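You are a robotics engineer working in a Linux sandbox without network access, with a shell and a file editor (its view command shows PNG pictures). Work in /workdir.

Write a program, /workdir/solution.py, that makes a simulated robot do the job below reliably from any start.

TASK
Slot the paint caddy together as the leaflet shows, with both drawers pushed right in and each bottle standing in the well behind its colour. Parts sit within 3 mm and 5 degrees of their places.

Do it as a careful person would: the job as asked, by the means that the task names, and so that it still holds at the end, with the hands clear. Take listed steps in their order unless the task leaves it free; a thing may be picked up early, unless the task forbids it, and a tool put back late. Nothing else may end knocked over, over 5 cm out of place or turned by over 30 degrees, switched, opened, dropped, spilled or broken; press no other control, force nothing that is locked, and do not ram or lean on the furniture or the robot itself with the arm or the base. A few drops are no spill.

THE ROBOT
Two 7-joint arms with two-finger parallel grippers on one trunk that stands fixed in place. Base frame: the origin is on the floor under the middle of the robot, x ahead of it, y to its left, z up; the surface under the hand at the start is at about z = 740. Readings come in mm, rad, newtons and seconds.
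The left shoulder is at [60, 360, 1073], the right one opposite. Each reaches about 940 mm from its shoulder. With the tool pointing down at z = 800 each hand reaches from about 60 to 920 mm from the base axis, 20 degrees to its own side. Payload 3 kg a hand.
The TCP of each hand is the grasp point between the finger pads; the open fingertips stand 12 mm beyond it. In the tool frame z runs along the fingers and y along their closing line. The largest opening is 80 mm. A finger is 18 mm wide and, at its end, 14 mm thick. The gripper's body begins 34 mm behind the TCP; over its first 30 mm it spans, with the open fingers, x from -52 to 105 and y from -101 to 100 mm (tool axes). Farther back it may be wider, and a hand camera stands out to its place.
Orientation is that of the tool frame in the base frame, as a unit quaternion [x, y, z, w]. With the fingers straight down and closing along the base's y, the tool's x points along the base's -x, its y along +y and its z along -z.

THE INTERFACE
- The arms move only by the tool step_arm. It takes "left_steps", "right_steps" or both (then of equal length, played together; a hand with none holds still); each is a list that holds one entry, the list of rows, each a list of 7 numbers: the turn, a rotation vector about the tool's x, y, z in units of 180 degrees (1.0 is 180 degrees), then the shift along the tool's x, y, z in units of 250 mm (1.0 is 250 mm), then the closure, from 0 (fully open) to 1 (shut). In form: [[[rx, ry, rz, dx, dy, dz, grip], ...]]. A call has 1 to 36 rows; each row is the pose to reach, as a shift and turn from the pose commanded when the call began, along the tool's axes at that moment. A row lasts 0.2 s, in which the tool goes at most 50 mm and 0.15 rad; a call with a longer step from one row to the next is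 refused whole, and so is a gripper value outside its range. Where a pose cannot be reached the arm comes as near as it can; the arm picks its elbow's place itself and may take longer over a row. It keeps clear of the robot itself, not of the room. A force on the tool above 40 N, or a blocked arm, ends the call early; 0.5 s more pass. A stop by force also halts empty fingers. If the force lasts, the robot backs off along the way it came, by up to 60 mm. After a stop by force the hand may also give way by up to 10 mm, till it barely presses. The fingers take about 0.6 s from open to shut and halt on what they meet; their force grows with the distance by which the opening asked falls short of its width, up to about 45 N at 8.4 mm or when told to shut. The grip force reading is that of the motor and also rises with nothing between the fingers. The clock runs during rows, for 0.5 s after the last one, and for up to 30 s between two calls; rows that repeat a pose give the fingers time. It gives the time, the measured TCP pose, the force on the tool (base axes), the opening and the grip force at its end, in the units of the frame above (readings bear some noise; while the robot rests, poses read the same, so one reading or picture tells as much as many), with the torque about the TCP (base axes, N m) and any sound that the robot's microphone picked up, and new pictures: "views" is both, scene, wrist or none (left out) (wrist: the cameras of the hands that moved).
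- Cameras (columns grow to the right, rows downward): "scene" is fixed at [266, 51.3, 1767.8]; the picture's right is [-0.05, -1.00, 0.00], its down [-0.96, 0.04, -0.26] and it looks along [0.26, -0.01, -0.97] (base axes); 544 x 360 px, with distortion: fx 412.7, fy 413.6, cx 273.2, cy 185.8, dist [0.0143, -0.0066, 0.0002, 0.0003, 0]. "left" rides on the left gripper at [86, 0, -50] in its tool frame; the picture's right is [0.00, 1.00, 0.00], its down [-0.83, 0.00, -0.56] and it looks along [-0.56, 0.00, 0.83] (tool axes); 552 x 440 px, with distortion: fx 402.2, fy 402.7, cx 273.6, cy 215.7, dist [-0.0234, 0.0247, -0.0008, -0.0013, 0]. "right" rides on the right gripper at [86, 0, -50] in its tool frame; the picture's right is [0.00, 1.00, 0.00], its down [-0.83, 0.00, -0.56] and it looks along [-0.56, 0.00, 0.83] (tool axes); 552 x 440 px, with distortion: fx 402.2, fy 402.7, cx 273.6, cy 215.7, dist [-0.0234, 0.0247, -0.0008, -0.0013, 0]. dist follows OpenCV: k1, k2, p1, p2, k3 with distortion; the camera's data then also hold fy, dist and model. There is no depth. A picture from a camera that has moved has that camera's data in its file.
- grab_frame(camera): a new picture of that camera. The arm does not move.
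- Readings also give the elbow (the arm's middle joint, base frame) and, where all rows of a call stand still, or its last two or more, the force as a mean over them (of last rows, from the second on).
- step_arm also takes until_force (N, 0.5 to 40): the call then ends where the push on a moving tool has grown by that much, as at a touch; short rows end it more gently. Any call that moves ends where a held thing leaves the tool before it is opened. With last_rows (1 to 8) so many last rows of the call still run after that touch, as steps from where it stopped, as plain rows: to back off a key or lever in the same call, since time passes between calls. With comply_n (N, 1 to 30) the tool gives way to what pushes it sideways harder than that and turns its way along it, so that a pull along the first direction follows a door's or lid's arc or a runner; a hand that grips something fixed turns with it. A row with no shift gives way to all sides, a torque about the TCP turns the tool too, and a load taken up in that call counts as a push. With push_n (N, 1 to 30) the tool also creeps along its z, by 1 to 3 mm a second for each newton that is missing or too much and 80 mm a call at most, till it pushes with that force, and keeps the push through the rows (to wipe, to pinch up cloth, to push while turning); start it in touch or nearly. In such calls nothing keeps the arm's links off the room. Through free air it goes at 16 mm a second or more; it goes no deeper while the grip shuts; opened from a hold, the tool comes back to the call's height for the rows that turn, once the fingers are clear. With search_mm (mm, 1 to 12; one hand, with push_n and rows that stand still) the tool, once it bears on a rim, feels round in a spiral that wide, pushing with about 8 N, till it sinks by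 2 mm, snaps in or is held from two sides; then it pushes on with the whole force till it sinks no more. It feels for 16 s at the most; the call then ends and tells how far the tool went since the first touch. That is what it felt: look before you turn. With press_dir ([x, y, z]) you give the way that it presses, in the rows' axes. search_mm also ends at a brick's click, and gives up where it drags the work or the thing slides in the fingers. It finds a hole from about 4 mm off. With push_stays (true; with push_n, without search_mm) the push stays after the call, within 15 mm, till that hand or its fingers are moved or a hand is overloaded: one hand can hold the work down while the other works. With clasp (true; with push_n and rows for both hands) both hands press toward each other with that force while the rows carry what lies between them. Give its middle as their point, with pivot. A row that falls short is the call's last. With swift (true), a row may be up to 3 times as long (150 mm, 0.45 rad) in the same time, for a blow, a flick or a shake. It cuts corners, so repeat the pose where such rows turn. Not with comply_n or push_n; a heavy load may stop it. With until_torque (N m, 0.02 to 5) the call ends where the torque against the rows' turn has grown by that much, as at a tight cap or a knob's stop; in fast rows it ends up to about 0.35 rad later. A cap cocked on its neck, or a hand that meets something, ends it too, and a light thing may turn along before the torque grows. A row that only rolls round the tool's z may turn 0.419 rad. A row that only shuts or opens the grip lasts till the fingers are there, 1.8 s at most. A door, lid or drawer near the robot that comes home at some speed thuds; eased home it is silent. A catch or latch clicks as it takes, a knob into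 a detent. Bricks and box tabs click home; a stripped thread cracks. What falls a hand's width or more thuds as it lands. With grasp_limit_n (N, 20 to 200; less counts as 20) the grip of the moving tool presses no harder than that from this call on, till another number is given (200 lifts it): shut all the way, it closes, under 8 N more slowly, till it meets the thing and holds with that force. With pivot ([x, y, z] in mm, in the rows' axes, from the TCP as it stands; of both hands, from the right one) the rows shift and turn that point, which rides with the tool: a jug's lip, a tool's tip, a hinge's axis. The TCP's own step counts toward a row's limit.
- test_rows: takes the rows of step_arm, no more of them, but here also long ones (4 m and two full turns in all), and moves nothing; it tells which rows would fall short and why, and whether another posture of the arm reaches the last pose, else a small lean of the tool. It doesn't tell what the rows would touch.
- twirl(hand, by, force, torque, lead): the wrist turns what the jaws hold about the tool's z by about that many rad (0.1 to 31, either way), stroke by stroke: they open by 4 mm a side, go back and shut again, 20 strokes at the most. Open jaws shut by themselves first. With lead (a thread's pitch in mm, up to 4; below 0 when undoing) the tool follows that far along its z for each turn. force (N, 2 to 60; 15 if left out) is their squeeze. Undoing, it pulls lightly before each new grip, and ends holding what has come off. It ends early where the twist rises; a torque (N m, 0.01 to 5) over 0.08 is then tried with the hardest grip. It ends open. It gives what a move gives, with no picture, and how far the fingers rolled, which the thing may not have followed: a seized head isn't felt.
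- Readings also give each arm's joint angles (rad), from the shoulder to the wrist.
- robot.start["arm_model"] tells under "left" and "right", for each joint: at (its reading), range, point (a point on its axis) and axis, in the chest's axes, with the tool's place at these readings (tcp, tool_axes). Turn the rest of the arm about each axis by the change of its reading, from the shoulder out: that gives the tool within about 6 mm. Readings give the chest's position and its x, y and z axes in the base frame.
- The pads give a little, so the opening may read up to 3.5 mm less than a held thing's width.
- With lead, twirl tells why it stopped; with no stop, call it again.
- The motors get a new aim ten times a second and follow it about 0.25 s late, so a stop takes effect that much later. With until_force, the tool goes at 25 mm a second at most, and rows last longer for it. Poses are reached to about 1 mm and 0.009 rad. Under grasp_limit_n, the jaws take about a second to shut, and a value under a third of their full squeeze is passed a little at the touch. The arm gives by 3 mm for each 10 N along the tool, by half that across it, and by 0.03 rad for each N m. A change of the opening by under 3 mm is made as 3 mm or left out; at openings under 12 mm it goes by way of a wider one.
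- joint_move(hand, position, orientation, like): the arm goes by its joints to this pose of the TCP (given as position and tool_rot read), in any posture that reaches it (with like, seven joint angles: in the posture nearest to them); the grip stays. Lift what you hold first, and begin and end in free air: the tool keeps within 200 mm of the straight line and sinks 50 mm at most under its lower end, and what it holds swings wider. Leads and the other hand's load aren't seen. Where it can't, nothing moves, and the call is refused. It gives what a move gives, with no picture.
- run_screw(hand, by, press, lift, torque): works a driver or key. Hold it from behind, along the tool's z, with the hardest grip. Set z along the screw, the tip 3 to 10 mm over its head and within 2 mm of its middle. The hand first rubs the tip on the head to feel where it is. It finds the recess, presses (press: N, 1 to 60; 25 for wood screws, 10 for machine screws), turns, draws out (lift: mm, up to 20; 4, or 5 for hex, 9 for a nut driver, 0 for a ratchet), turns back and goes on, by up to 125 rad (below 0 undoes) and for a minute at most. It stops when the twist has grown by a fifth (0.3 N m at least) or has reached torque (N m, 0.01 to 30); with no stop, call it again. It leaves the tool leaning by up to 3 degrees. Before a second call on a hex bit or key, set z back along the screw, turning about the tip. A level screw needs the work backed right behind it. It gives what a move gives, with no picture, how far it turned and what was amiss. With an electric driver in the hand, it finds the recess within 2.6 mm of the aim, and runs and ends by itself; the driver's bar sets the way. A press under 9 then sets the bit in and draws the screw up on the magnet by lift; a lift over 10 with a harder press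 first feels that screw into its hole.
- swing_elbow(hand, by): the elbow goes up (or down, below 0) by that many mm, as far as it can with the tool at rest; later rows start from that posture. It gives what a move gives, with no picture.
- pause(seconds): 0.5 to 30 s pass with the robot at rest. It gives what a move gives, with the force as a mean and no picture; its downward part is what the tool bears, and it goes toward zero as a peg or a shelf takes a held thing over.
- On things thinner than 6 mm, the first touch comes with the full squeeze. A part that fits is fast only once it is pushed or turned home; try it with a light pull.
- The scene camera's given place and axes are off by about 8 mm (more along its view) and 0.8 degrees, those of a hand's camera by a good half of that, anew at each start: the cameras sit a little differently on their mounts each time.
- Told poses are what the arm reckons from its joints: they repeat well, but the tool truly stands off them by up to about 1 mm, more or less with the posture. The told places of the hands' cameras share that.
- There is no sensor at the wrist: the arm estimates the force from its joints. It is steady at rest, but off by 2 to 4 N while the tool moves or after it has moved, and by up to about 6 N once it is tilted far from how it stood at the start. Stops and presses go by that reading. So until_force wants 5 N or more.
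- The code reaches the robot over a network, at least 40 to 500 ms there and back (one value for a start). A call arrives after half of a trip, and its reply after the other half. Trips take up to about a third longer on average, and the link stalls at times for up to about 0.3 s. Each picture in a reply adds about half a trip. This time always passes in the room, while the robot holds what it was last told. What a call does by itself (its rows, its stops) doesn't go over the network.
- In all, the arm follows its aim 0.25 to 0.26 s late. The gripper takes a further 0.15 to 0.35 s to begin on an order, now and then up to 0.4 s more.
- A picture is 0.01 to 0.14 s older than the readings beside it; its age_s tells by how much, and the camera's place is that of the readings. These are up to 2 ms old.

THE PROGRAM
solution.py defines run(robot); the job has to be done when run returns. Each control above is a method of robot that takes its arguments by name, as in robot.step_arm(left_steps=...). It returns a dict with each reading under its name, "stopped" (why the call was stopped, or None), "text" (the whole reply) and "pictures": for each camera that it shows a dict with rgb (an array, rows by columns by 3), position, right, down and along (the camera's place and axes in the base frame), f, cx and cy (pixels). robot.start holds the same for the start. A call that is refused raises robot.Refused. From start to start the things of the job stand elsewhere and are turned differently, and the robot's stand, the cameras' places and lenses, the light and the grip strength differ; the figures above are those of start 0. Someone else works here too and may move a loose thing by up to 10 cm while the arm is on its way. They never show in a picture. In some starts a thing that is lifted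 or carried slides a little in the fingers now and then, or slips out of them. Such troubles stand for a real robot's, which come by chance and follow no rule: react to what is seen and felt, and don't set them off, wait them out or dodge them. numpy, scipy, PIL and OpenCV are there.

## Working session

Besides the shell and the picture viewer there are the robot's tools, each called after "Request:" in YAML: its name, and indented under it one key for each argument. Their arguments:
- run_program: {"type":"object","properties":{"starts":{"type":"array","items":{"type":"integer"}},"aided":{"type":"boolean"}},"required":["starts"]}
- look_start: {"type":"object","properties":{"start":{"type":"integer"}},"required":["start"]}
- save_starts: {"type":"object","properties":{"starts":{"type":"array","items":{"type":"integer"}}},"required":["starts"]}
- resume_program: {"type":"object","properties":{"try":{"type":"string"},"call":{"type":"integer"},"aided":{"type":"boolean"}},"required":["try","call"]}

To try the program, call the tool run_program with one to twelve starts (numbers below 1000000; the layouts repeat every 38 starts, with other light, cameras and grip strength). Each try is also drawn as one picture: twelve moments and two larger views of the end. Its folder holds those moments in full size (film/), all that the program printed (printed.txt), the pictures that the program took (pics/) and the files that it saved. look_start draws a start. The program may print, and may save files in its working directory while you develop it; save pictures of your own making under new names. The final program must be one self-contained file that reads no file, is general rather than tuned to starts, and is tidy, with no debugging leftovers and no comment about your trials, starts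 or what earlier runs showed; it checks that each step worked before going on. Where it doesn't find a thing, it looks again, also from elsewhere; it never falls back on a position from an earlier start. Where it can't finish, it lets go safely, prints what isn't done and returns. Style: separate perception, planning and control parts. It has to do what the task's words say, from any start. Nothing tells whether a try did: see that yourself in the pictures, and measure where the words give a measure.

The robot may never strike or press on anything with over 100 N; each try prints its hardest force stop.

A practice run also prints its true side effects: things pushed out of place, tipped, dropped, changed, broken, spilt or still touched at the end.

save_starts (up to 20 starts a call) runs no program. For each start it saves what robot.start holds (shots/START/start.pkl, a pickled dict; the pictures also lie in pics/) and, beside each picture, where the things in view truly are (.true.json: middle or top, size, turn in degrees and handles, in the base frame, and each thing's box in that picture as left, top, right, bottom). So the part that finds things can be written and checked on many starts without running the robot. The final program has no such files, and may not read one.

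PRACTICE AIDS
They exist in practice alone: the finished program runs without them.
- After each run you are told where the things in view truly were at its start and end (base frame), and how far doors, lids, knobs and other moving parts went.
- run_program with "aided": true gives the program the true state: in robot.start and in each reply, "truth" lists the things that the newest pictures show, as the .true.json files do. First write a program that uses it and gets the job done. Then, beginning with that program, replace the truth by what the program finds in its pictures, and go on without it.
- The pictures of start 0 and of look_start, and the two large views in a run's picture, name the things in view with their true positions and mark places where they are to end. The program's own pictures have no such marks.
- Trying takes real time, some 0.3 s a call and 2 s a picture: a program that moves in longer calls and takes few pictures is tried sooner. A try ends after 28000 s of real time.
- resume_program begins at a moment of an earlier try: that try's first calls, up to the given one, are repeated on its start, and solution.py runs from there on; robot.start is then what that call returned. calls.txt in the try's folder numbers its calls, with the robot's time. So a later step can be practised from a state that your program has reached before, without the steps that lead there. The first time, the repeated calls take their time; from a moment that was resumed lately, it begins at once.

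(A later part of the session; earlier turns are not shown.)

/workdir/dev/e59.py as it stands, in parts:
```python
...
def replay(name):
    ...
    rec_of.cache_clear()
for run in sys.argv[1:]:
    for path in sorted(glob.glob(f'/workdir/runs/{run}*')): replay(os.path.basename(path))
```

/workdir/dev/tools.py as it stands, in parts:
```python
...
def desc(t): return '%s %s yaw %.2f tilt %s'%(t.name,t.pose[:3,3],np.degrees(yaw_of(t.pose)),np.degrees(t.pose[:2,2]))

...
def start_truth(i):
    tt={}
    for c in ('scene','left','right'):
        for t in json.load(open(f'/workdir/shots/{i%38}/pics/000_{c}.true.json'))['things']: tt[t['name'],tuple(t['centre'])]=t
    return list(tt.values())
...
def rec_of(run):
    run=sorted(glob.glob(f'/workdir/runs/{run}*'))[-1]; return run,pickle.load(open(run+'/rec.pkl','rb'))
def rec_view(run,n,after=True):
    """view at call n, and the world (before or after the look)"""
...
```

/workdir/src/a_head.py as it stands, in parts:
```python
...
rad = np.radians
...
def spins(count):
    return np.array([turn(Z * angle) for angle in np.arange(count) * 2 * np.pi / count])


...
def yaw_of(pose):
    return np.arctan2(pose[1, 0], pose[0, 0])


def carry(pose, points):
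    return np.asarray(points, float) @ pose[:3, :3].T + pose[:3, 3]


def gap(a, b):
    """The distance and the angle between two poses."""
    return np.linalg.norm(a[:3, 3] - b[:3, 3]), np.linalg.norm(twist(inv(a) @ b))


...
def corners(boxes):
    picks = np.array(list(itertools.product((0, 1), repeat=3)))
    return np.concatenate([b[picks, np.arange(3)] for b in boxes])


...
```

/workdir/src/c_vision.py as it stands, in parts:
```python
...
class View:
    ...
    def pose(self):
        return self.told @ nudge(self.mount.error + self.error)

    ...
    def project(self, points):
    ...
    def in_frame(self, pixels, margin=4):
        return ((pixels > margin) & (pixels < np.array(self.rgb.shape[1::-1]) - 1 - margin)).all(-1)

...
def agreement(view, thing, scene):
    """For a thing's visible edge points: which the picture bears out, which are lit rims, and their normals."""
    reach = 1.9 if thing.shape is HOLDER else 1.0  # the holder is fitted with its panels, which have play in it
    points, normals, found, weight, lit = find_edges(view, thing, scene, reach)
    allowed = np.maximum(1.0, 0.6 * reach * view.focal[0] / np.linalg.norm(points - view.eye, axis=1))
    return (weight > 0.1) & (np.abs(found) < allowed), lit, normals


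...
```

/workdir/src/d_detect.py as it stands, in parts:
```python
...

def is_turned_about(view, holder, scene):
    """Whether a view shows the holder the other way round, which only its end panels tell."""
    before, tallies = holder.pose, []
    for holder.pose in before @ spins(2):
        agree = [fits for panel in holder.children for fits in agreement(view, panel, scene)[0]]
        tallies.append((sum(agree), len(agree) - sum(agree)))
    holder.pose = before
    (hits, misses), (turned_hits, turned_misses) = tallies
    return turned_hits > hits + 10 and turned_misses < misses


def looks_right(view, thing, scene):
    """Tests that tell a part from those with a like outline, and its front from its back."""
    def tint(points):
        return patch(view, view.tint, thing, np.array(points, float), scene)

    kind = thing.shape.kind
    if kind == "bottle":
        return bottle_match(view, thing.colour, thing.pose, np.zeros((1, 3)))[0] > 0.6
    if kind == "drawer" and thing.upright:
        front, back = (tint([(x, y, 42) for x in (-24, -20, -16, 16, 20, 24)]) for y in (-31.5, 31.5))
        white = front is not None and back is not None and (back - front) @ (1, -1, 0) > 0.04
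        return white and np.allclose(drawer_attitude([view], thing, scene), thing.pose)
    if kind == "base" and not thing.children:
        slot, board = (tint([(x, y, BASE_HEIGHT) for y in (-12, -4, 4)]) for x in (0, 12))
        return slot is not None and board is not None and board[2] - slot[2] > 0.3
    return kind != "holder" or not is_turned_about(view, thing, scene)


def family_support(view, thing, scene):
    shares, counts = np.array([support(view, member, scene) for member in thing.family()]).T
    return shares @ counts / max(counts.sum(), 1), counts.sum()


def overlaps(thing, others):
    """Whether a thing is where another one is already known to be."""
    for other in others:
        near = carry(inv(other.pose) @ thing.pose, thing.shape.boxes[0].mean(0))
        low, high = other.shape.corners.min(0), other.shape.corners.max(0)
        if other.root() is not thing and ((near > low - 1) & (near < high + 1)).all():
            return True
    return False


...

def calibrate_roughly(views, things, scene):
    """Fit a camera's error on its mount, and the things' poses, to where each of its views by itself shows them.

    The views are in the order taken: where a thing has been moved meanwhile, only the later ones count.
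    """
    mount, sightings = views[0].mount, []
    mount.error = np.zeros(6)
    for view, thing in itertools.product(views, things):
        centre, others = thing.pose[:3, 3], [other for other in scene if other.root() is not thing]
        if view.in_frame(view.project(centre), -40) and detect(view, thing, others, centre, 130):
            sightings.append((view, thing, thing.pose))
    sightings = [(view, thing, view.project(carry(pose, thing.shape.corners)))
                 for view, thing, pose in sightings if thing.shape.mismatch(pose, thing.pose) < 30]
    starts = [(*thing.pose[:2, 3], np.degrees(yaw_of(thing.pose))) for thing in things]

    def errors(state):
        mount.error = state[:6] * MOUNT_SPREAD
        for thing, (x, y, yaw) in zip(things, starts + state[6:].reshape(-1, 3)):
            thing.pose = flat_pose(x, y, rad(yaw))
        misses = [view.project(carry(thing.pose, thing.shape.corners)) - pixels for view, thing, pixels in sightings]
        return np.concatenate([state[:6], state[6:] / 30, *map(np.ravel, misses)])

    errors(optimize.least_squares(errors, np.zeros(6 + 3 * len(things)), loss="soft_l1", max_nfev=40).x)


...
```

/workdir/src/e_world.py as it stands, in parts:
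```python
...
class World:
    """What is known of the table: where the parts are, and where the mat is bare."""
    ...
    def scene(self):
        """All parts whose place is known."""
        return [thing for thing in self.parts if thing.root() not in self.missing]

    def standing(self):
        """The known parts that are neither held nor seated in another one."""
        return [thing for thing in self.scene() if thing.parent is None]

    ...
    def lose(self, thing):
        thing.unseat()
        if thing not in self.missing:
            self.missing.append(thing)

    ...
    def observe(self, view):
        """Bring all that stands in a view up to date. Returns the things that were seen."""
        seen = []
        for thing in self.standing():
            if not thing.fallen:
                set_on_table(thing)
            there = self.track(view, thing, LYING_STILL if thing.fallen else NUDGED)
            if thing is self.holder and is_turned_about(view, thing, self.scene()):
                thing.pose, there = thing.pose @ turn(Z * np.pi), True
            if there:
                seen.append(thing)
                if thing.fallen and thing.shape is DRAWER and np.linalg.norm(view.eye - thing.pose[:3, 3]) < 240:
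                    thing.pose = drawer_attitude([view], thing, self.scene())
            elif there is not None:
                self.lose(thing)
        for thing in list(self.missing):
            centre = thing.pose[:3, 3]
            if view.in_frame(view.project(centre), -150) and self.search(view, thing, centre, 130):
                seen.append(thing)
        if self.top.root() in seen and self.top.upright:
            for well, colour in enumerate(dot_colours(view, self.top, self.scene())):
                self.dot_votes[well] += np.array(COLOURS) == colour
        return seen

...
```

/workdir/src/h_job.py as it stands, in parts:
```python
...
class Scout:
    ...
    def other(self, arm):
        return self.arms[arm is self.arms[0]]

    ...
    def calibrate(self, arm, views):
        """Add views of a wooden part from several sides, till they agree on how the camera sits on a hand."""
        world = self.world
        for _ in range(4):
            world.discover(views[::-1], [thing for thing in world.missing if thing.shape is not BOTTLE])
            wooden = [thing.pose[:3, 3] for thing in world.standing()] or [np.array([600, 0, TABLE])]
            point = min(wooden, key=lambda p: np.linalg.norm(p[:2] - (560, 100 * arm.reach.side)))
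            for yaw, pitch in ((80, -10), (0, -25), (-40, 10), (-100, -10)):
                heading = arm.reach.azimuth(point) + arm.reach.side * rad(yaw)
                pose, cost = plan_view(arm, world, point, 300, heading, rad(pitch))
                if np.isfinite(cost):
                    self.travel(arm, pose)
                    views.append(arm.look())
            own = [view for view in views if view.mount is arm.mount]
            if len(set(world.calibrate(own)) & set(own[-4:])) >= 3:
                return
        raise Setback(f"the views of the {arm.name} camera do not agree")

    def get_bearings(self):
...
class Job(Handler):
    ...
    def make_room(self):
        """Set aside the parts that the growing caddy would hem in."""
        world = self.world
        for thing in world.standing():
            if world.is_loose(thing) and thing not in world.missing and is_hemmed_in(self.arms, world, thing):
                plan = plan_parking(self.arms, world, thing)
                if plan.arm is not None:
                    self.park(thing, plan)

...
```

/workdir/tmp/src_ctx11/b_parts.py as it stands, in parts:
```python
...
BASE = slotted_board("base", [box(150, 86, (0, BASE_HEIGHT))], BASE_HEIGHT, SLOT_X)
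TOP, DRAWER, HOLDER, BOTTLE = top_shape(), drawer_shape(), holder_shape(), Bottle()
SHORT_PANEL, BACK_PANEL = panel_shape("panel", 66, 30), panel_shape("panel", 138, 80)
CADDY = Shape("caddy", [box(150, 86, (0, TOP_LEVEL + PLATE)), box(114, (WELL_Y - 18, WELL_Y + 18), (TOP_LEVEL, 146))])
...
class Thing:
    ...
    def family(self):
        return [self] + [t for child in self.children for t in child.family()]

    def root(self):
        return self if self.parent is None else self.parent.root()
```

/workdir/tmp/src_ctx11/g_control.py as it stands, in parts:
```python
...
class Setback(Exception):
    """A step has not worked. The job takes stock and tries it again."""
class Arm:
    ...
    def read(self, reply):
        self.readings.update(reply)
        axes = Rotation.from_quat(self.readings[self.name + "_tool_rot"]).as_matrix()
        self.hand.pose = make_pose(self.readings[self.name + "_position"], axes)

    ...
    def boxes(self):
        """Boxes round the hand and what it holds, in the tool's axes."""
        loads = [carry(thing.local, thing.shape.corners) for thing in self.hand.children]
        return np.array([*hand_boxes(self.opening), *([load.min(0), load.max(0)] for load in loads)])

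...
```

```bash
cd /workdir && cat > dev/e60.py <<'EOF'
exec(open('/workdir/dev/e59.py').read().split('for run in sys.argv')[0])
d0=detect
def detect(view,thing,others,centre,span):
    ok=d0(view,thing,others,centre,span)
    if ok: print('   ',view.tag,thing.name,thing.pose[:3,3].round(1),round(np.degrees(yaw_of(thing.pose))),np.round(family_support(view,thing,others+thing.family()),2))
    return ok
c0=World.calibrate
def cal(w,views):
    out=c0(w,views)
    for t in w.standing(): print(desc(t),[(round(float(a),2),int(c)) for a,c in (family_support(v,t,w.scene()) for v in views)])
    return out
World.calibrate=cal
replay(sys.argv[1])
print([(t['name'],t['centre'],t['yaw']) for t in start_truth(int(sys.argv[1].split('start')[1])) if 'caddy' in t['name'] or 'holder' in t['name']])
EOF
python dev/e60.py 044_start120 | cut -c1-250
```

```text
    14 attempt>get_bearings>survey panel holder [759.1 143.6 742.7] -111 [  0.86 356.  ]
    8 attempt>get_bearings>survey top [ 877.3 -256.7  734.4] -91 [  1. 498.]
    8 attempt>get_bearings>survey base [800.3 -60.8 734.4] -179 [  1. 304.]
    8 attempt>get_bearings>survey drawer [ 702.6 -200.2  735.2] -90 [  1. 138.]
    6 attempt>get_bearings>survey drawer [ 748.1 -343.4  736.7] 4 [  1. 138.]
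    14 attempt>get_bearings>survey panel holder [759.1 143.6 742.7] -111 [  0.86 356.  ]
    19 attempt>get_bearings panel holder [759.8 138.9 743.4] -112 [  0.78 356.  ]
    21 attempt>get_bearings panel holder [760.7 145.1 743.3] -112 [  0.89 342.  ]
    24 attempt>get_bearings panel holder [763.3 147.1 741.3] -111 [  0.94 332.  ]
    24 attempt>get_bearings top [ 876.1 -254.1  741. ] -91 [  0.98 465.  ]
    24 attempt>get_bearings base [799.  -55.1 741.9] -179 [  1. 292.]
    26 attempt>get_bearings panel holder [768.  144.1 743.4] -111 [  0.8 354. ]
panel holder [763.87 141.49 739.38] yaw -111.13 tilt [-0.07  0.07] [(0.9, 143), (0.86, 356), (0.94, 116), (0.78, 368), (0.9, 342), (0.95, 332), (0.8, 354)]
top [ 879.61 -260.2   740.94] yaw -90.48 tilt [-0.33  0.18] [(0.0, 0), (0.0, 0), (0.0, 0), (0.0, 0), (0.0, 0), (0.99, 467), (0.0, 0)]
base [801.77 -63.03 739.89] yaw -178.51 tilt [-0.19  0.28] [(0.0, 0), (1.0, 72), (0.91, 65), (1.0, 22), (1.0, 67), (1.0, 288), (1.0, 151)]
drawer [ 704.49 -203.27  740.01] yaw -89.17 tilt [-0.01  0.04] [(0.0, 0), (0.0, 0), (1.0, 33), (0.0, 0), (0.0, 0), (0.0, 0), (0.0, 0)]
drawer [ 748.07 -343.44  740.  ] yaw 3.86 tilt [0. 0.] [(0.0, 0), (0.0, 0), (0.0, 0), (0.0, 0), (0.0, 0), (0.0, 0), (0.0, 0)]
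    6 attempt>get_bearings>survey top [ 878.9 -257.2  735.6] -91 [  1. 630.]
    6 attempt>get_bearings>survey base [802.  -61.5 735.8] -179 [  1. 241.]
    6 attempt>get_bearings>survey drawer [ 704.2 -201.2  737. ] -90 [  1. 138.]
    6 attempt>get_bearings>survey drawer [ 748.1 -343.4  736.7] 4 [  1. 138.]
    8 attempt>get_bearings>survey panel holder [763.  143.9 734.8] -111 [  0.85 403.  ]
    8 attempt>get_bearings>survey top [ 877.3 -256.7  734.4] -91 [  1. 498.]
    8 attempt>get_bearings>survey base [800.3 -60.8 734.4] -179 [  1. 304.]
    8 attempt>get_bearings>survey drawer [ 702.6 -200.2  735.2] -90 [  1. 138.]
    29 attempt>get_bearings top [ 879.9 -257.6  735.7] -91 [  0.98 440.  ]
    29 attempt>get_bearings base [803.2 -61.7 735. ] -179 [  1. 198.]
    29 attempt>get_bearings drawer [ 705.2 -200.8  736.1] -90 [  1. 138.]
    29 attempt>get_bearings drawer [ 748.9 -343.   735.9] 4 [  1. 138.]
    31 attempt>get_bearings top [ 877.5 -257.7  735.1] -91 [  0.99 294.  ]
    31 attempt>get_bearings base [800.5 -61.8 735.2] 1 [  0.85 125.  ]
    31 attempt>get_bearings drawer [ 703.  -201.2  736.1] -90 [  1. 138.]
    33 attempt>get_bearings panel holder [764.8 143.1 735.7] -111 [  0.83 327.  ]
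    33 attempt>get_bearings top [ 879.6 -257.2  734.7] -91 [  0.93 494.  ]
    33 attempt>get_bearings base [801.8 -62.2 735.4] -179 [  1. 304.]
    33 attempt>get_bearings drawer [ 704.1 -201.5  736.1] -90 [  1. 138.]
    33 attempt>get_bearings drawer [ 689.1 -229.6  757.8] 0 [  0.72 138.  ]
    36 attempt>get_bearings top [ 878.4 -259.   734.9] -91 [  1. 315.]
    36 attempt>get_bearings base [801.6 -63.1 734.6] 1 [  0.79 194.  ]
    36 attempt>get_bearings drawer [ 704.  -203.2  736.4] -90 [  1. 128.]
panel holder [763.85 142.44 739.54] yaw -111.16 tilt [0.21 0.  ] [(0.0, 0), (0.0, 0), (0.84, 383), (0.0, 0), (0.0, 0), (0.82, 325), (1.0, 9)]
top [ 879.29 -257.72  739.95] yaw -90.69 tilt [ 0.16 -0.1 ] [(0.0, 0), (1.0, 630), (1.0, 380), (0.98, 392), (1.0, 279), (0.93, 473), (1.0, 315)]
base [801.84 -62.17 739.42] yaw 1.37 tilt [ 0.12 -0.07] [(0.0, 0), (0.71, 178), (0.68, 304), (0.66, 170), (0.85, 123), (0.68, 304), (0.83, 168)]
drawer [ 704.78 -201.88  739.96] yaw -89.56 tilt [ 0.1  -0.17] [(1.0, 63), (1.0, 127), (1.0, 127), (1.0, 127), (1.0, 127), (1.0, 125), (1.0, 127)]
drawer [ 700.64 -216.49  740.16] yaw 0.77 tilt [-0.   -0.01] [(0.33, 78), (0.22, 138), (0.25, 138), (0.27, 138), (0.36, 138), (0.25, 138), (0.14, 138)]
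044_start120 left [-3.   0.8  5.2] [-0.28  0.11 -0.34] n13 min 0.78 med 0.94 4 right [-1.1  2.7 -3.9] [ 0.04  0.01 -0.23] n28 min 0.14 med 0.84 4 cpu 12.5
[('slotted caddy base', [802.0, -62.0, 748.0], -179.0), ('caddy top', [880.0, -257.0, 751.0], -91.0), ('small caddy drawer', [705.0, -202.0, 761.0], -90.0), ('small caddy drawer', [750.0, -344.0, 761.0], 4.0), ('panel holder', [764.0, 143.0, 748.0], 
```

```bash
cd /workdir && python - <<'EOF'
def sub(f,a,b):
    s=open(f).read(); assert s.count(a)==1,(f,a,s.count(a)); open(f,'w').write(s.replace(a,b))
s=open('src/d_detect.py').read()
a=s.index('def is_turned_about'); b=s.index('def looks_right')
s=s[:a]+'''def is_turned_about(view, thing, scene):
    """Whether a view shows a board the other way round, which leaves its outline and most other edges in place."""
    before, tallies = thing.pose, []
    for thing.pose in before @ spins(2):
        agree = np.concatenate([agreement(view, member, scene)[0] for member in thing.family()])
        tallies.append((agree.sum(), (~agree).sum()))
    thing.pose = before
    (hits, misses), (turned_hits, turned_misses) = tallies
    return turned_hits > hits + 10 and turned_misses < misses


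'''+s[b:]
open('src/d_detect.py','w').write(s)
EOF
cat > dev/e61.py <<'EOF'
# flip tallies for boards in all tracked views
exec(open('/workdir/dev/tools.py').read())
def tallies(view,thing,scene):
    before,t=thing.pose,[]
    for thing.pose in before@spins(2):
        agree=np.concatenate([agreement(view,m,scene)[0] for m in thing.family()]); t+=[int(agree.sum()),int((~agree).sum())]
    thing.pose=before; return t
rows=[]
for run in sys.argv[2:]:
  for path in sorted(glob.glob(f'/workdir/runs/{run}*')):
    name=os.path.basename(path); _,rec=rec_of(name)
    for r in rec['views']:
        if not r[12]: continue
        v,w=rec_view(name,r[2],True)
        for t in (w.holder,w.base,w.top):
            if t in w.standing() and not t.fallen and v.in_frame(v.project(t.pose[:3,3]),-200): rows.append((name,r[2],t.name,len(t.children),*tallies(v,t,w.scene())))
    rec_of.cache_clear()
pickle.dump(rows,open(sys.argv[1],'wb'))
EOF
(python dev/e61.py tmp/fl_a.pkl 045 044 > tmp/o1.txt 2>&1 &) ; python dev/e61.py tmp/fl_b.pkl 042 041; sleep 20; cat tmp/o1.txt; python - <<'EOF'
import pickle,numpy as np
rows=pickle.load(open('/workdir/tmp/fl_a.pkl','rb'))+pickle.load(open('/workdir/tmp/fl_b.pkl','rb'))
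print(len(rows))
for r in rows:
    h,m,H,M=r[4:]
    if H>h+5 and M<m and not (r[0]=='045_start113'): print(r)
for k in ('panel holder','base','top'):
  for ch in (0,1,4):
    R=np.array([r[4:] for r in rows if r[2]==k and r[3]==ch and r[4]+r[5]>80 and r[4]>.6*(r[4]+r[5])])
    if len(R): print(k,ch,len(R),'would be put right if flipped:',np.mean((R[:,0]>R[:,2]+10)&(R[:,1]<R[:,3])).round(2),'flipped share>.6:',np.mean(R[:,2]>.6*(R[:,2]+R[:,3])).round(2))
EOF
```

```text
5820
('044_start113', 36, 'panel holder', 4, 372, 80, 435, 32)
('044_start113', 39, 'panel holder', 4, 143, 46, 201, 12)
panel holder 0 425 would be put right if flipped: 0.47 flipped share>.6: 0.99
panel holder 1 159 would be put right if flipped: 0.94 flipped share>.6: 0.82
panel holder 4 106 would be put right if flipped: 0.98 flipped share>.6: 0.88
base 0 208 would be put right if flipped: 0.93 flipped share>.6: 0.71
base 1 391 would be put right if flipped: 0.97 flipped share>.6: 0.54
base 4 136 would be put right if flipped: 0.96 flipped share>.6: 0.07
top 0 451 would be put right if flipped: 0.99 flipped share>.6: 0.1
```

```bash
cd /workdir && python - <<'EOF'
def sub(f,a,b):
    s=open(f).read(); assert s.count(a)==1,(f,a,s.count(a)); open(f,'w').write(s.replace(a,b))
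sub('src/d_detect.py','''    kind = thing.shape.kind
    if kind == "bottle":
''','''    kind = thing.shape.kind
    if thing.shape in BOARDS and is_turned_about(view, thing, scene):
        return False
    if kind == "bottle":
''')
sub('src/d_detect.py','''    return kind != "holder" or not is_turned_about(view, thing, scene)
''','''    return True
''')
sub('src/d_detect.py','''thing.shape.boxes[0].mean(0))
        low, high = other''','''thing.shape.corners.mean(0))
        low, high = other''')
sub('src/b_parts.py','''SHORT_PANEL, BACK_PANEL = panel_shape''','''BOARDS = (BASE, TOP, HOLDER)
SHORT_PANEL, BACK_PANEL = panel_shape''')
sub('src/e_world.py','''            if thing is self.holder and is_turned_about(view, thing, self.scene()):
''','''            if thing.shape in BOARDS and is_turned_about(view, thing, self.scene()):
''')
s=open('src/d_detect.py').read()
a=s.index('def calibrate_roughly'); b=s.index('    def errors(state)')
s=s[:a]+'''def calibrate_roughly(views, things, scene):
    """Fit a camera's error on its mount, and the things' poses, to where each of its views by itself shows them."""
    mount, sightings = views[0].mount, []
    mount.error = np.zeros(6)
    for view, thing in itertools.product(views, things):
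        before, others = thing.pose, [other for other in scene if other.root() is not thing]
        if view.in_frame(view.project(before[:3, 3]), -40) and detect(view, thing, others, before[:3, 3], 30):
            if gap(thing.pose, before)[1] < rad(10):
                sightings.append((view, thing, view.project(carry(thing.pose, thing.shape.corners))))
        thing.pose = before
    starts = [(*thing.pose[:2, 3], np.degrees(yaw_of(thing.pose))) for thing in things]

'''+s[b:]
open('src/d_detect.py','w').write(s)
sub('src/h_job.py','''                return
        raise Setback(f"the views of the''','''                return
            for thing in world.standing():
                world.lose(thing)
        raise Setback(f"the views of the''')
EOF
(K=0 python dev/e59.py 045 044 > tmp/cal_a2.txt 2>&1 &) ; K=1.5 python dev/e59.py 045 044 > tmp/cal_b2.txt 2>&1; sleep 15; paste -d'\n' tmp/cal_a2.txt tmp/cal_b2.txt | sed 's/_start/ /; s/  */ /g'
```

```text
045 113 left [-1.8 -7. -4.1] [0.17 0.13 0.19] n12 min 0.41 med 0.85 4 right [-0.7 5. 0.7] [-0.23 0.53 0.23] n19 min 0.80 med 1.00 4 cpu 7.5
045 113 left [-1.9 -6.8 -4.2] [0.16 0.12 0.21] n12 min 0.40 med 0.84 4 right [-0.6 5. 0.9] [-0.22 0.52 0.23] n19 min 0.81 med 1.00 4 cpu 7.4
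045 121 left [ 3.8 -2. -1.7] [0.11 0.18 0.23] n22 min 0.64 med 1.00 4 right [-2.6 3.7 -0. ] [0.11 0.18 0.16] n27 min 0.84 med 1.00 4 cpu 9.5
045 121 left [ 3.8 -2. -1.7] [0.11 0.18 0.23] n22 min 0.64 med 1.00 4 right [-2.7 3.7 0.1] [0.11 0.17 0.16] n27 min 0.84 med 1.00 4 cpu 9.0
045 122 left [ 1.8 -0.3 -3.8] [0.48 0.22 0.15] n14 min 0.79 med 0.90 4 right [ 1.7 -2.2 3.5] [-0.08 0.05 -0.04] n19 min 0.85 med 1.00 4 cpu 7.7
045 122 left [ 1.7 -0.4 -3.9] [0.48 0.22 0.15] n14 min 0.79 med 0.90 4 right [ 1.6 -2.2 3.5] [-0.08 0.05 -0.04] n19 min 0.85 med 1.00 4 cpu 7.8
045 123 left [-3. -0.5 -5.9] [-0.09 -0.27 0.28] n19 min 0.73 med 1.00 4 right [-2. -0.7 -4.5] [0.28 0.29 0.15] n26 min 0.71 med 1.00 4 cpu 7.9
045 123 left [-2.9 -0.5 -5.9] [-0.09 -0.27 0.28] n19 min 0.73 med 1.00 4 right [-1.9 -0.7 -4.5] [0.28 0.29 0.15] n26 min 0.71 med 1.00 4 cpu 7.9
045 124 left [-1.5 -1.9 -2.4] [ 0.28 0.08 -0.01] n10 min 0.87 med 0.94 4 right [-5.9 2.8 -2.7] [-0.2 0.13 0.13] n17 min 0.78 med 1.00 4 cpu 6.8
045 124 left [-1.5 -1.9 -2.4] [ 0.28 0.08 -0.01] n10 min 0.87 med 0.94 4 right [-5.9 2.9 -2.6] [-0.2 0.13 0.13] n17 min 0.78 med 1.00 4 cpu 6.5
045 125 left [ 0.7 -2. 3. ] [0.19 0.27 0.53] n17 min 0.30 med 0.94 4 right [ 0.2 -4.8 -3.2] [-0.09 0.11 0.58] n25 min 0.83 med 1.00 4 cpu 10.1
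045 125 left [ 0.7 -2. 3. ] [0.19 0.27 0.52] n16 min 0.76 med 0.97 4 right [ 0.2 -4.8 -3.2] [-0.08 0.1 0.58] n25 min 0.83 med 1.00 4 cpu 10.3
045 126 left [ 4.8 1.8 -1.5] [-0.14 -0.1 -0.52] n14 min 0.63 med 0.95 4 right [-0.8 0. -4.5] [0.25 0.11 0.46] n23 min 0.79 med 1.00 4 cpu 7.5
045 126 left [ 4.7 1.7 -1.6] [-0.14 -0.1 -0.52] n14 min 0.63 med 0.95 4 right [-0.9 -0.1 -4.5] [0.26 0.12 0.45] n23 min 0.79 med 1.00 4 cpu 8.2
045 127 left [-1.7 -1.4 -3.9] [-0.05 0.3 0.21] n24 min 0.78 med 1.00 4 right [0.3 0.9 3.8] [ 0.34 -0.44 0.49] n25 min 0.85 med 1.00 4 cpu 8.9
045 127 left [-1.7 -1.5 -3.9] [-0.05 0.29 0.21] n24 min 0.78 med 1.00 4 right [0.3 0.8 3.9] [ 0.34 -0.44 0.49] n25 min 0.85 med 1.00 4 cpu 9.8
045 128 left [ 3.9 5.6 -8.8] [-0.15 -0.07 -0.01] n13 min 0.84 med 0.95 4 right [ -3.1 0.5 -11.1] [ 0.17 -0.08 0.32] n25 min 0.83 med 1.00 4 cpu 6.8
045 128 left [ 4. 5.6 -9.2] [-0.17 -0.08 -0.02] n13 min 0.12 med 0.91 4 right [ -3.1 0.6 -11.2] [ 0.17 -0.08 0.32] n25 min 0.83 med 1.00 4 cpu 7.7
045 129 left [-0.3 1. -0.4] [-0.23 -0.02 0.04] n19 min 0.85 med 1.00 4 right [-0.2 1.5 0.7] [ 0.82 -0.11 -0.1 ] n19 min 0.92 med 1.00 4 cpu 6.0
045 129 left [-0.3 0.9 -0.3] [-0.23 -0.02 0.03] n19 min 0.85 med 1.00 4 right [-0.2 1.5 0.7] [ 0.82 -0.12 -0.09] n19 min 0.92 med 1.00 4 cpu 6.3
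045 130 left [-1.7 2.3 -4.5] [-0.3 -0.17 -0.21] n13 min 0.78 med 0.90 4 right [ 2.5 -1.8 4.2] [-0.34 -0.48 0.26] n24 min 0.93 med 1.00 4 cpu 6.7
045 130 left [-1.7 2.3 -4.5] [-0.29 -0.17 -0.21] n13 min 0.78 med 0.90 4 right [ 2.6 -1.8 4.2] [-0.34 -0.48 0.26] n24 min 0.93 med 1.00 4 cpu 6.9
045 131 left [ 1.8 0.4 -4.9] [ 0.13 -0.11 -0.12] n16 min 0.76 med 0.99 4 right [ 2.6 -0.4 1.3] [-0.17 -0.12 0.02] n29 min 0.88 med 1.00 4 cpu 8.1
045 131 left [ 1.7 0.4 -4.9] [ 0.13 -0.11 -0.12] n16 min 0.76 med 0.99 4 right [ 2.6 -0.4 1.3] [-0.17 -0.12 0.02] n29 min 0.88 med 1.00 4 cpu 8.3
044 109 left [-3.5 -0.2 -5.7] [ 0.24 0.58 -0.34] n13 min 0.71 med 0.92 4 right [ 0.5 -0.9 6. ] [-0.16 0.59 -0.12] n23 min 0.79 med 1.00 4 cpu 7.0
044 109 left [-3.5 -0.1 -5.8] [ 0.24 0.58 -0.33] n13 min 0.71 med 0.92 4 right [ 0.5 -0.9 6. ] [-0.17 0.59 -0.12] n23 min 0.79 med 1.00 4 cpu 6.9
044 110 left [ 2.5 1.6 -3.3] [-0.05 0.3 -0.28] n15 min 0.83 med 0.98 4 right [ 0.8 1.2 -0.1] [-0.27 -0.09 0.12] n23 min 0.84 med 1.00 4 cpu 6.4
044 110 left [ 2.5 1.6 -3.4] [-0.06 0.3 -0.28] n15 min 0.32 med 0.91 4 right [ 0.8 1.3 -0.1] [-0.27 -0.09 0.11] n23 min 0.84 med 1.00 4 cpu 7.0
044 111 left [-4. -1.2 -0.2] [ 0.2 0.12 -0.17] n14 min 0.82 med 0.89 4 right [ 0.1 -0.6 -1.2] [-0.13 -0.08 0.57] n25 min 0.86 med 1.00 4 cpu 7.2
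044 111 left [-3.9 -1.2 -0.2] [ 0.2 0.12 -0.16] n14 min 0.65 med 0.89 4 right [ 0.1 -0.6 -1.3] [-0.13 -0.08 0.57] n25 min 0.86 med 1.00 4 cpu 7.3
044 112 left [4.3 2.3 1. ] [ 0.09 0.17 -0.45] n25 min 0.84 med 1.00 4 right [-0.6 -0.6 3.3] [-0.27 0.21 -0.59] n27 min 0.81 med 1.00 4 cpu 8.4
044 112 left [4.3 2.2 0.9] [ 0.09 0.17 -0.44] n25 min 0.84 med 1.00 4 right [-0.6 -0.5 3.4] [-0.27 0.21 -0.59] n27 min 0.81 med 1.00 4 cpu 8.3
044 113 left [-1.8 -6.8 -4.4] [0.19 0.13 0.16] n12 min 0.44 med 0.85 4 right [-0.7 5. 0.6] [-0.24 0.54 0.2 ] n19 min 0.74 med 1.00 4 cpu 6.9
044 113 left [-1.9 -6.6 -4.5] [0.18 0.13 0.18] n12 min 0.44 med 0.84 4 right [-0.6 5. 0.8] [-0.24 0.53 0.21] n19 min 0.74 med 1.00 4 cpu 6.9
044 114 left [-1.5 -1.2 -0.9] [-0.21 0.3 -0.19] n22 min 0.70 med 1.00 4 right [-2.2 -1.3 11.2] [-0.02 -0.09 0.29] n20 min 0.93 med 1.00 4 cpu 6.1
044 114 left [-1.5 -1.2 -0.9] [-0.2 0.3 -0.2] n22 min 0.70 med 1.00 4 right [-2.2 -1.4 11.2] [-0.02 -0.09 0.29] n20 min 0.93 med 1.00 4 cpu 6.2
044 115 left [-2.6 0.5 3.1] [-0.1 -0.15 0.87] n15 min 0.81 med 0.91 4 right [ 7.5 -0.6 -0. ] [-0.16 -0.51 0.26] n19 min 0.88 med 1.00 4 cpu 7.0
044 115 left [-2.7 0.5 3.1] [-0.1 -0.15 0.87] n15 min 0.81 med 0.90 4 right [ 7.5 -0.6 -0. ] [-0.16 -0.51 0.25] n19 min 0.88 med 1.00 4 cpu 7.0
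044 116 left [-0.9 -1.1 -4.4] [ 0.12 -0.03 0.39] n20 min 0.82 med 1.00 4 right [-0.7 -2.3 -0.2] [-0.37 -0.12 -0.25] n23 min 0.86 med 1.00 4 cpu 7.6
044 116 left [-0.9 -1. -4.4] [ 0.11 -0.03 0.39] n20 min 0.82 med 1.00 4 right [-0.7 -2.3 -0.3] [-0.37 -0.11 -0.25] n23 min 0.86 med 1.00 4 cpu 8.0
044 117 left [-0. -0.3 -2.9] [-0.35 0.49 0.32] n11 min 0.74 med 0.96 4 right [-2.6 2.7 0.9] [0.05 0.14 0.39] n27 min 0.87 med 1.00 4 cpu 7.7
044 117 left [-0. -0.2 -2.9] [-0.34 0.49 0.32] n11 min 0.74 med 0.96 4 right [-2.6 2.8 0.9] [0.05 0.14 0.39] n27 min 0.87 med 1.00 4 cpu 8.1
044 118 left [ 2.2 -1.5 8.6] [ 0.4 -0.14 0.27] n27 min 0.71 med 1.00 4 right [ 4. -4.6 -1.4] [-0.15 0.05 0.09] n25 min 0.94 med 1.00 4 cpu 9.1
044 118 left [ 2.2 -1.6 8.5] [ 0.39 -0.14 0.26] n27 min 0.71 med 1.00 4 right [ 4. -4.6 -1.4] [-0.15 0.05 0.09] n25 min 0.94 med 1.00 4 cpu 9.1
044 119 left [6.2 1.9 2.7] [ 0.39 0.1 -0.36] n17 min 0.81 med 0.93 4 right [ 0.3 -1.5 -3.7] [ 0.31 -0.47 -0.04] n27 min 0.81 med 1.00 4 cpu 9.6
044 119 left [6.2 1.9 2.7] [ 0.4 0.1 -0.36] n17 min 0.81 med 0.93 4 right [ 0.3 -1.4 -3.7] [ 0.31 -0.47 -0.04] n27 min 0.81 med 1.00 4 cpu 9.5
044 120 left [-3. 0.8 5.2] [-0.28 0.11 -0.34] n13 min 0.78 med 0.94 4 right [-1.1 2.6 -3.8] [ 0.03 -0. -0.22] n26 min 0.82 med 1.00 4 cpu 7.9
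044 120 left [-3.1 0.8 5.1] [-0.28 0.11 -0.34] n13 min 0.78 med 0.94 4 right [-1.1 2.6 -3.8] [ 0.03 -0. -0.22] n26 min 0.82 med 1.00 4 cpu 7.9
```

```bash
cd /workdir && python dev/build.py && awk 'length>120' src/*.py | wc -l && python -c "import ast;ast.parse(open('solution.py').read());print('ok')" && grep -n "def calibrate" -A22 src/h_job.py | head -40; pgrep -fa "dev/e" | head
```

```text
0
ok
90:    def calibrate(self, arm, views):
91-        """Add views of a wooden part from several sides, till they agree on how the camera sits on a hand."""
92-        world = self.world
93-        for _ in range(4):
94-            world.discover(views[::-1], [thing for thing in world.missing if thing.shape is not BOTTLE])
95-            wooden = [thing.pose[:3, 3] for thing in world.standing()] or [np.array([600, 0, TABLE])]
96-            point = min(wooden, key=lambda p: np.linalg.norm(p[:2] - (560, 100 * arm.reach.side)))
97-            for yaw, pitch in ((80, -10), (0, -25), (-40, 10), (-100, -10)):
98-                heading = arm.reach.azimuth(point) + arm.reach.side * rad(yaw)
99-                pose, cost = plan_view(arm, world, point, 300, heading, rad(pitch))
100-                if np.isfinite(cost):
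101-                    self.travel(arm, pose)
102-                    views.append(arm.look())
103-            own = [view for view in views if view.mount is arm.mount]
104-            if len(set(world.calibrate(own)) & set(own[-4:])) >= 3:
105-                return
106-            for thing in world.standing():
107-                world.lose(thing)
108-        raise Setback(f"the views of the {arm.name} camera do not agree")
109-
110-    def get_bearings(self):
111-        """Find all parts, learn how the cameras sit on the hands and map the free table."""
112-        world = self.world
```

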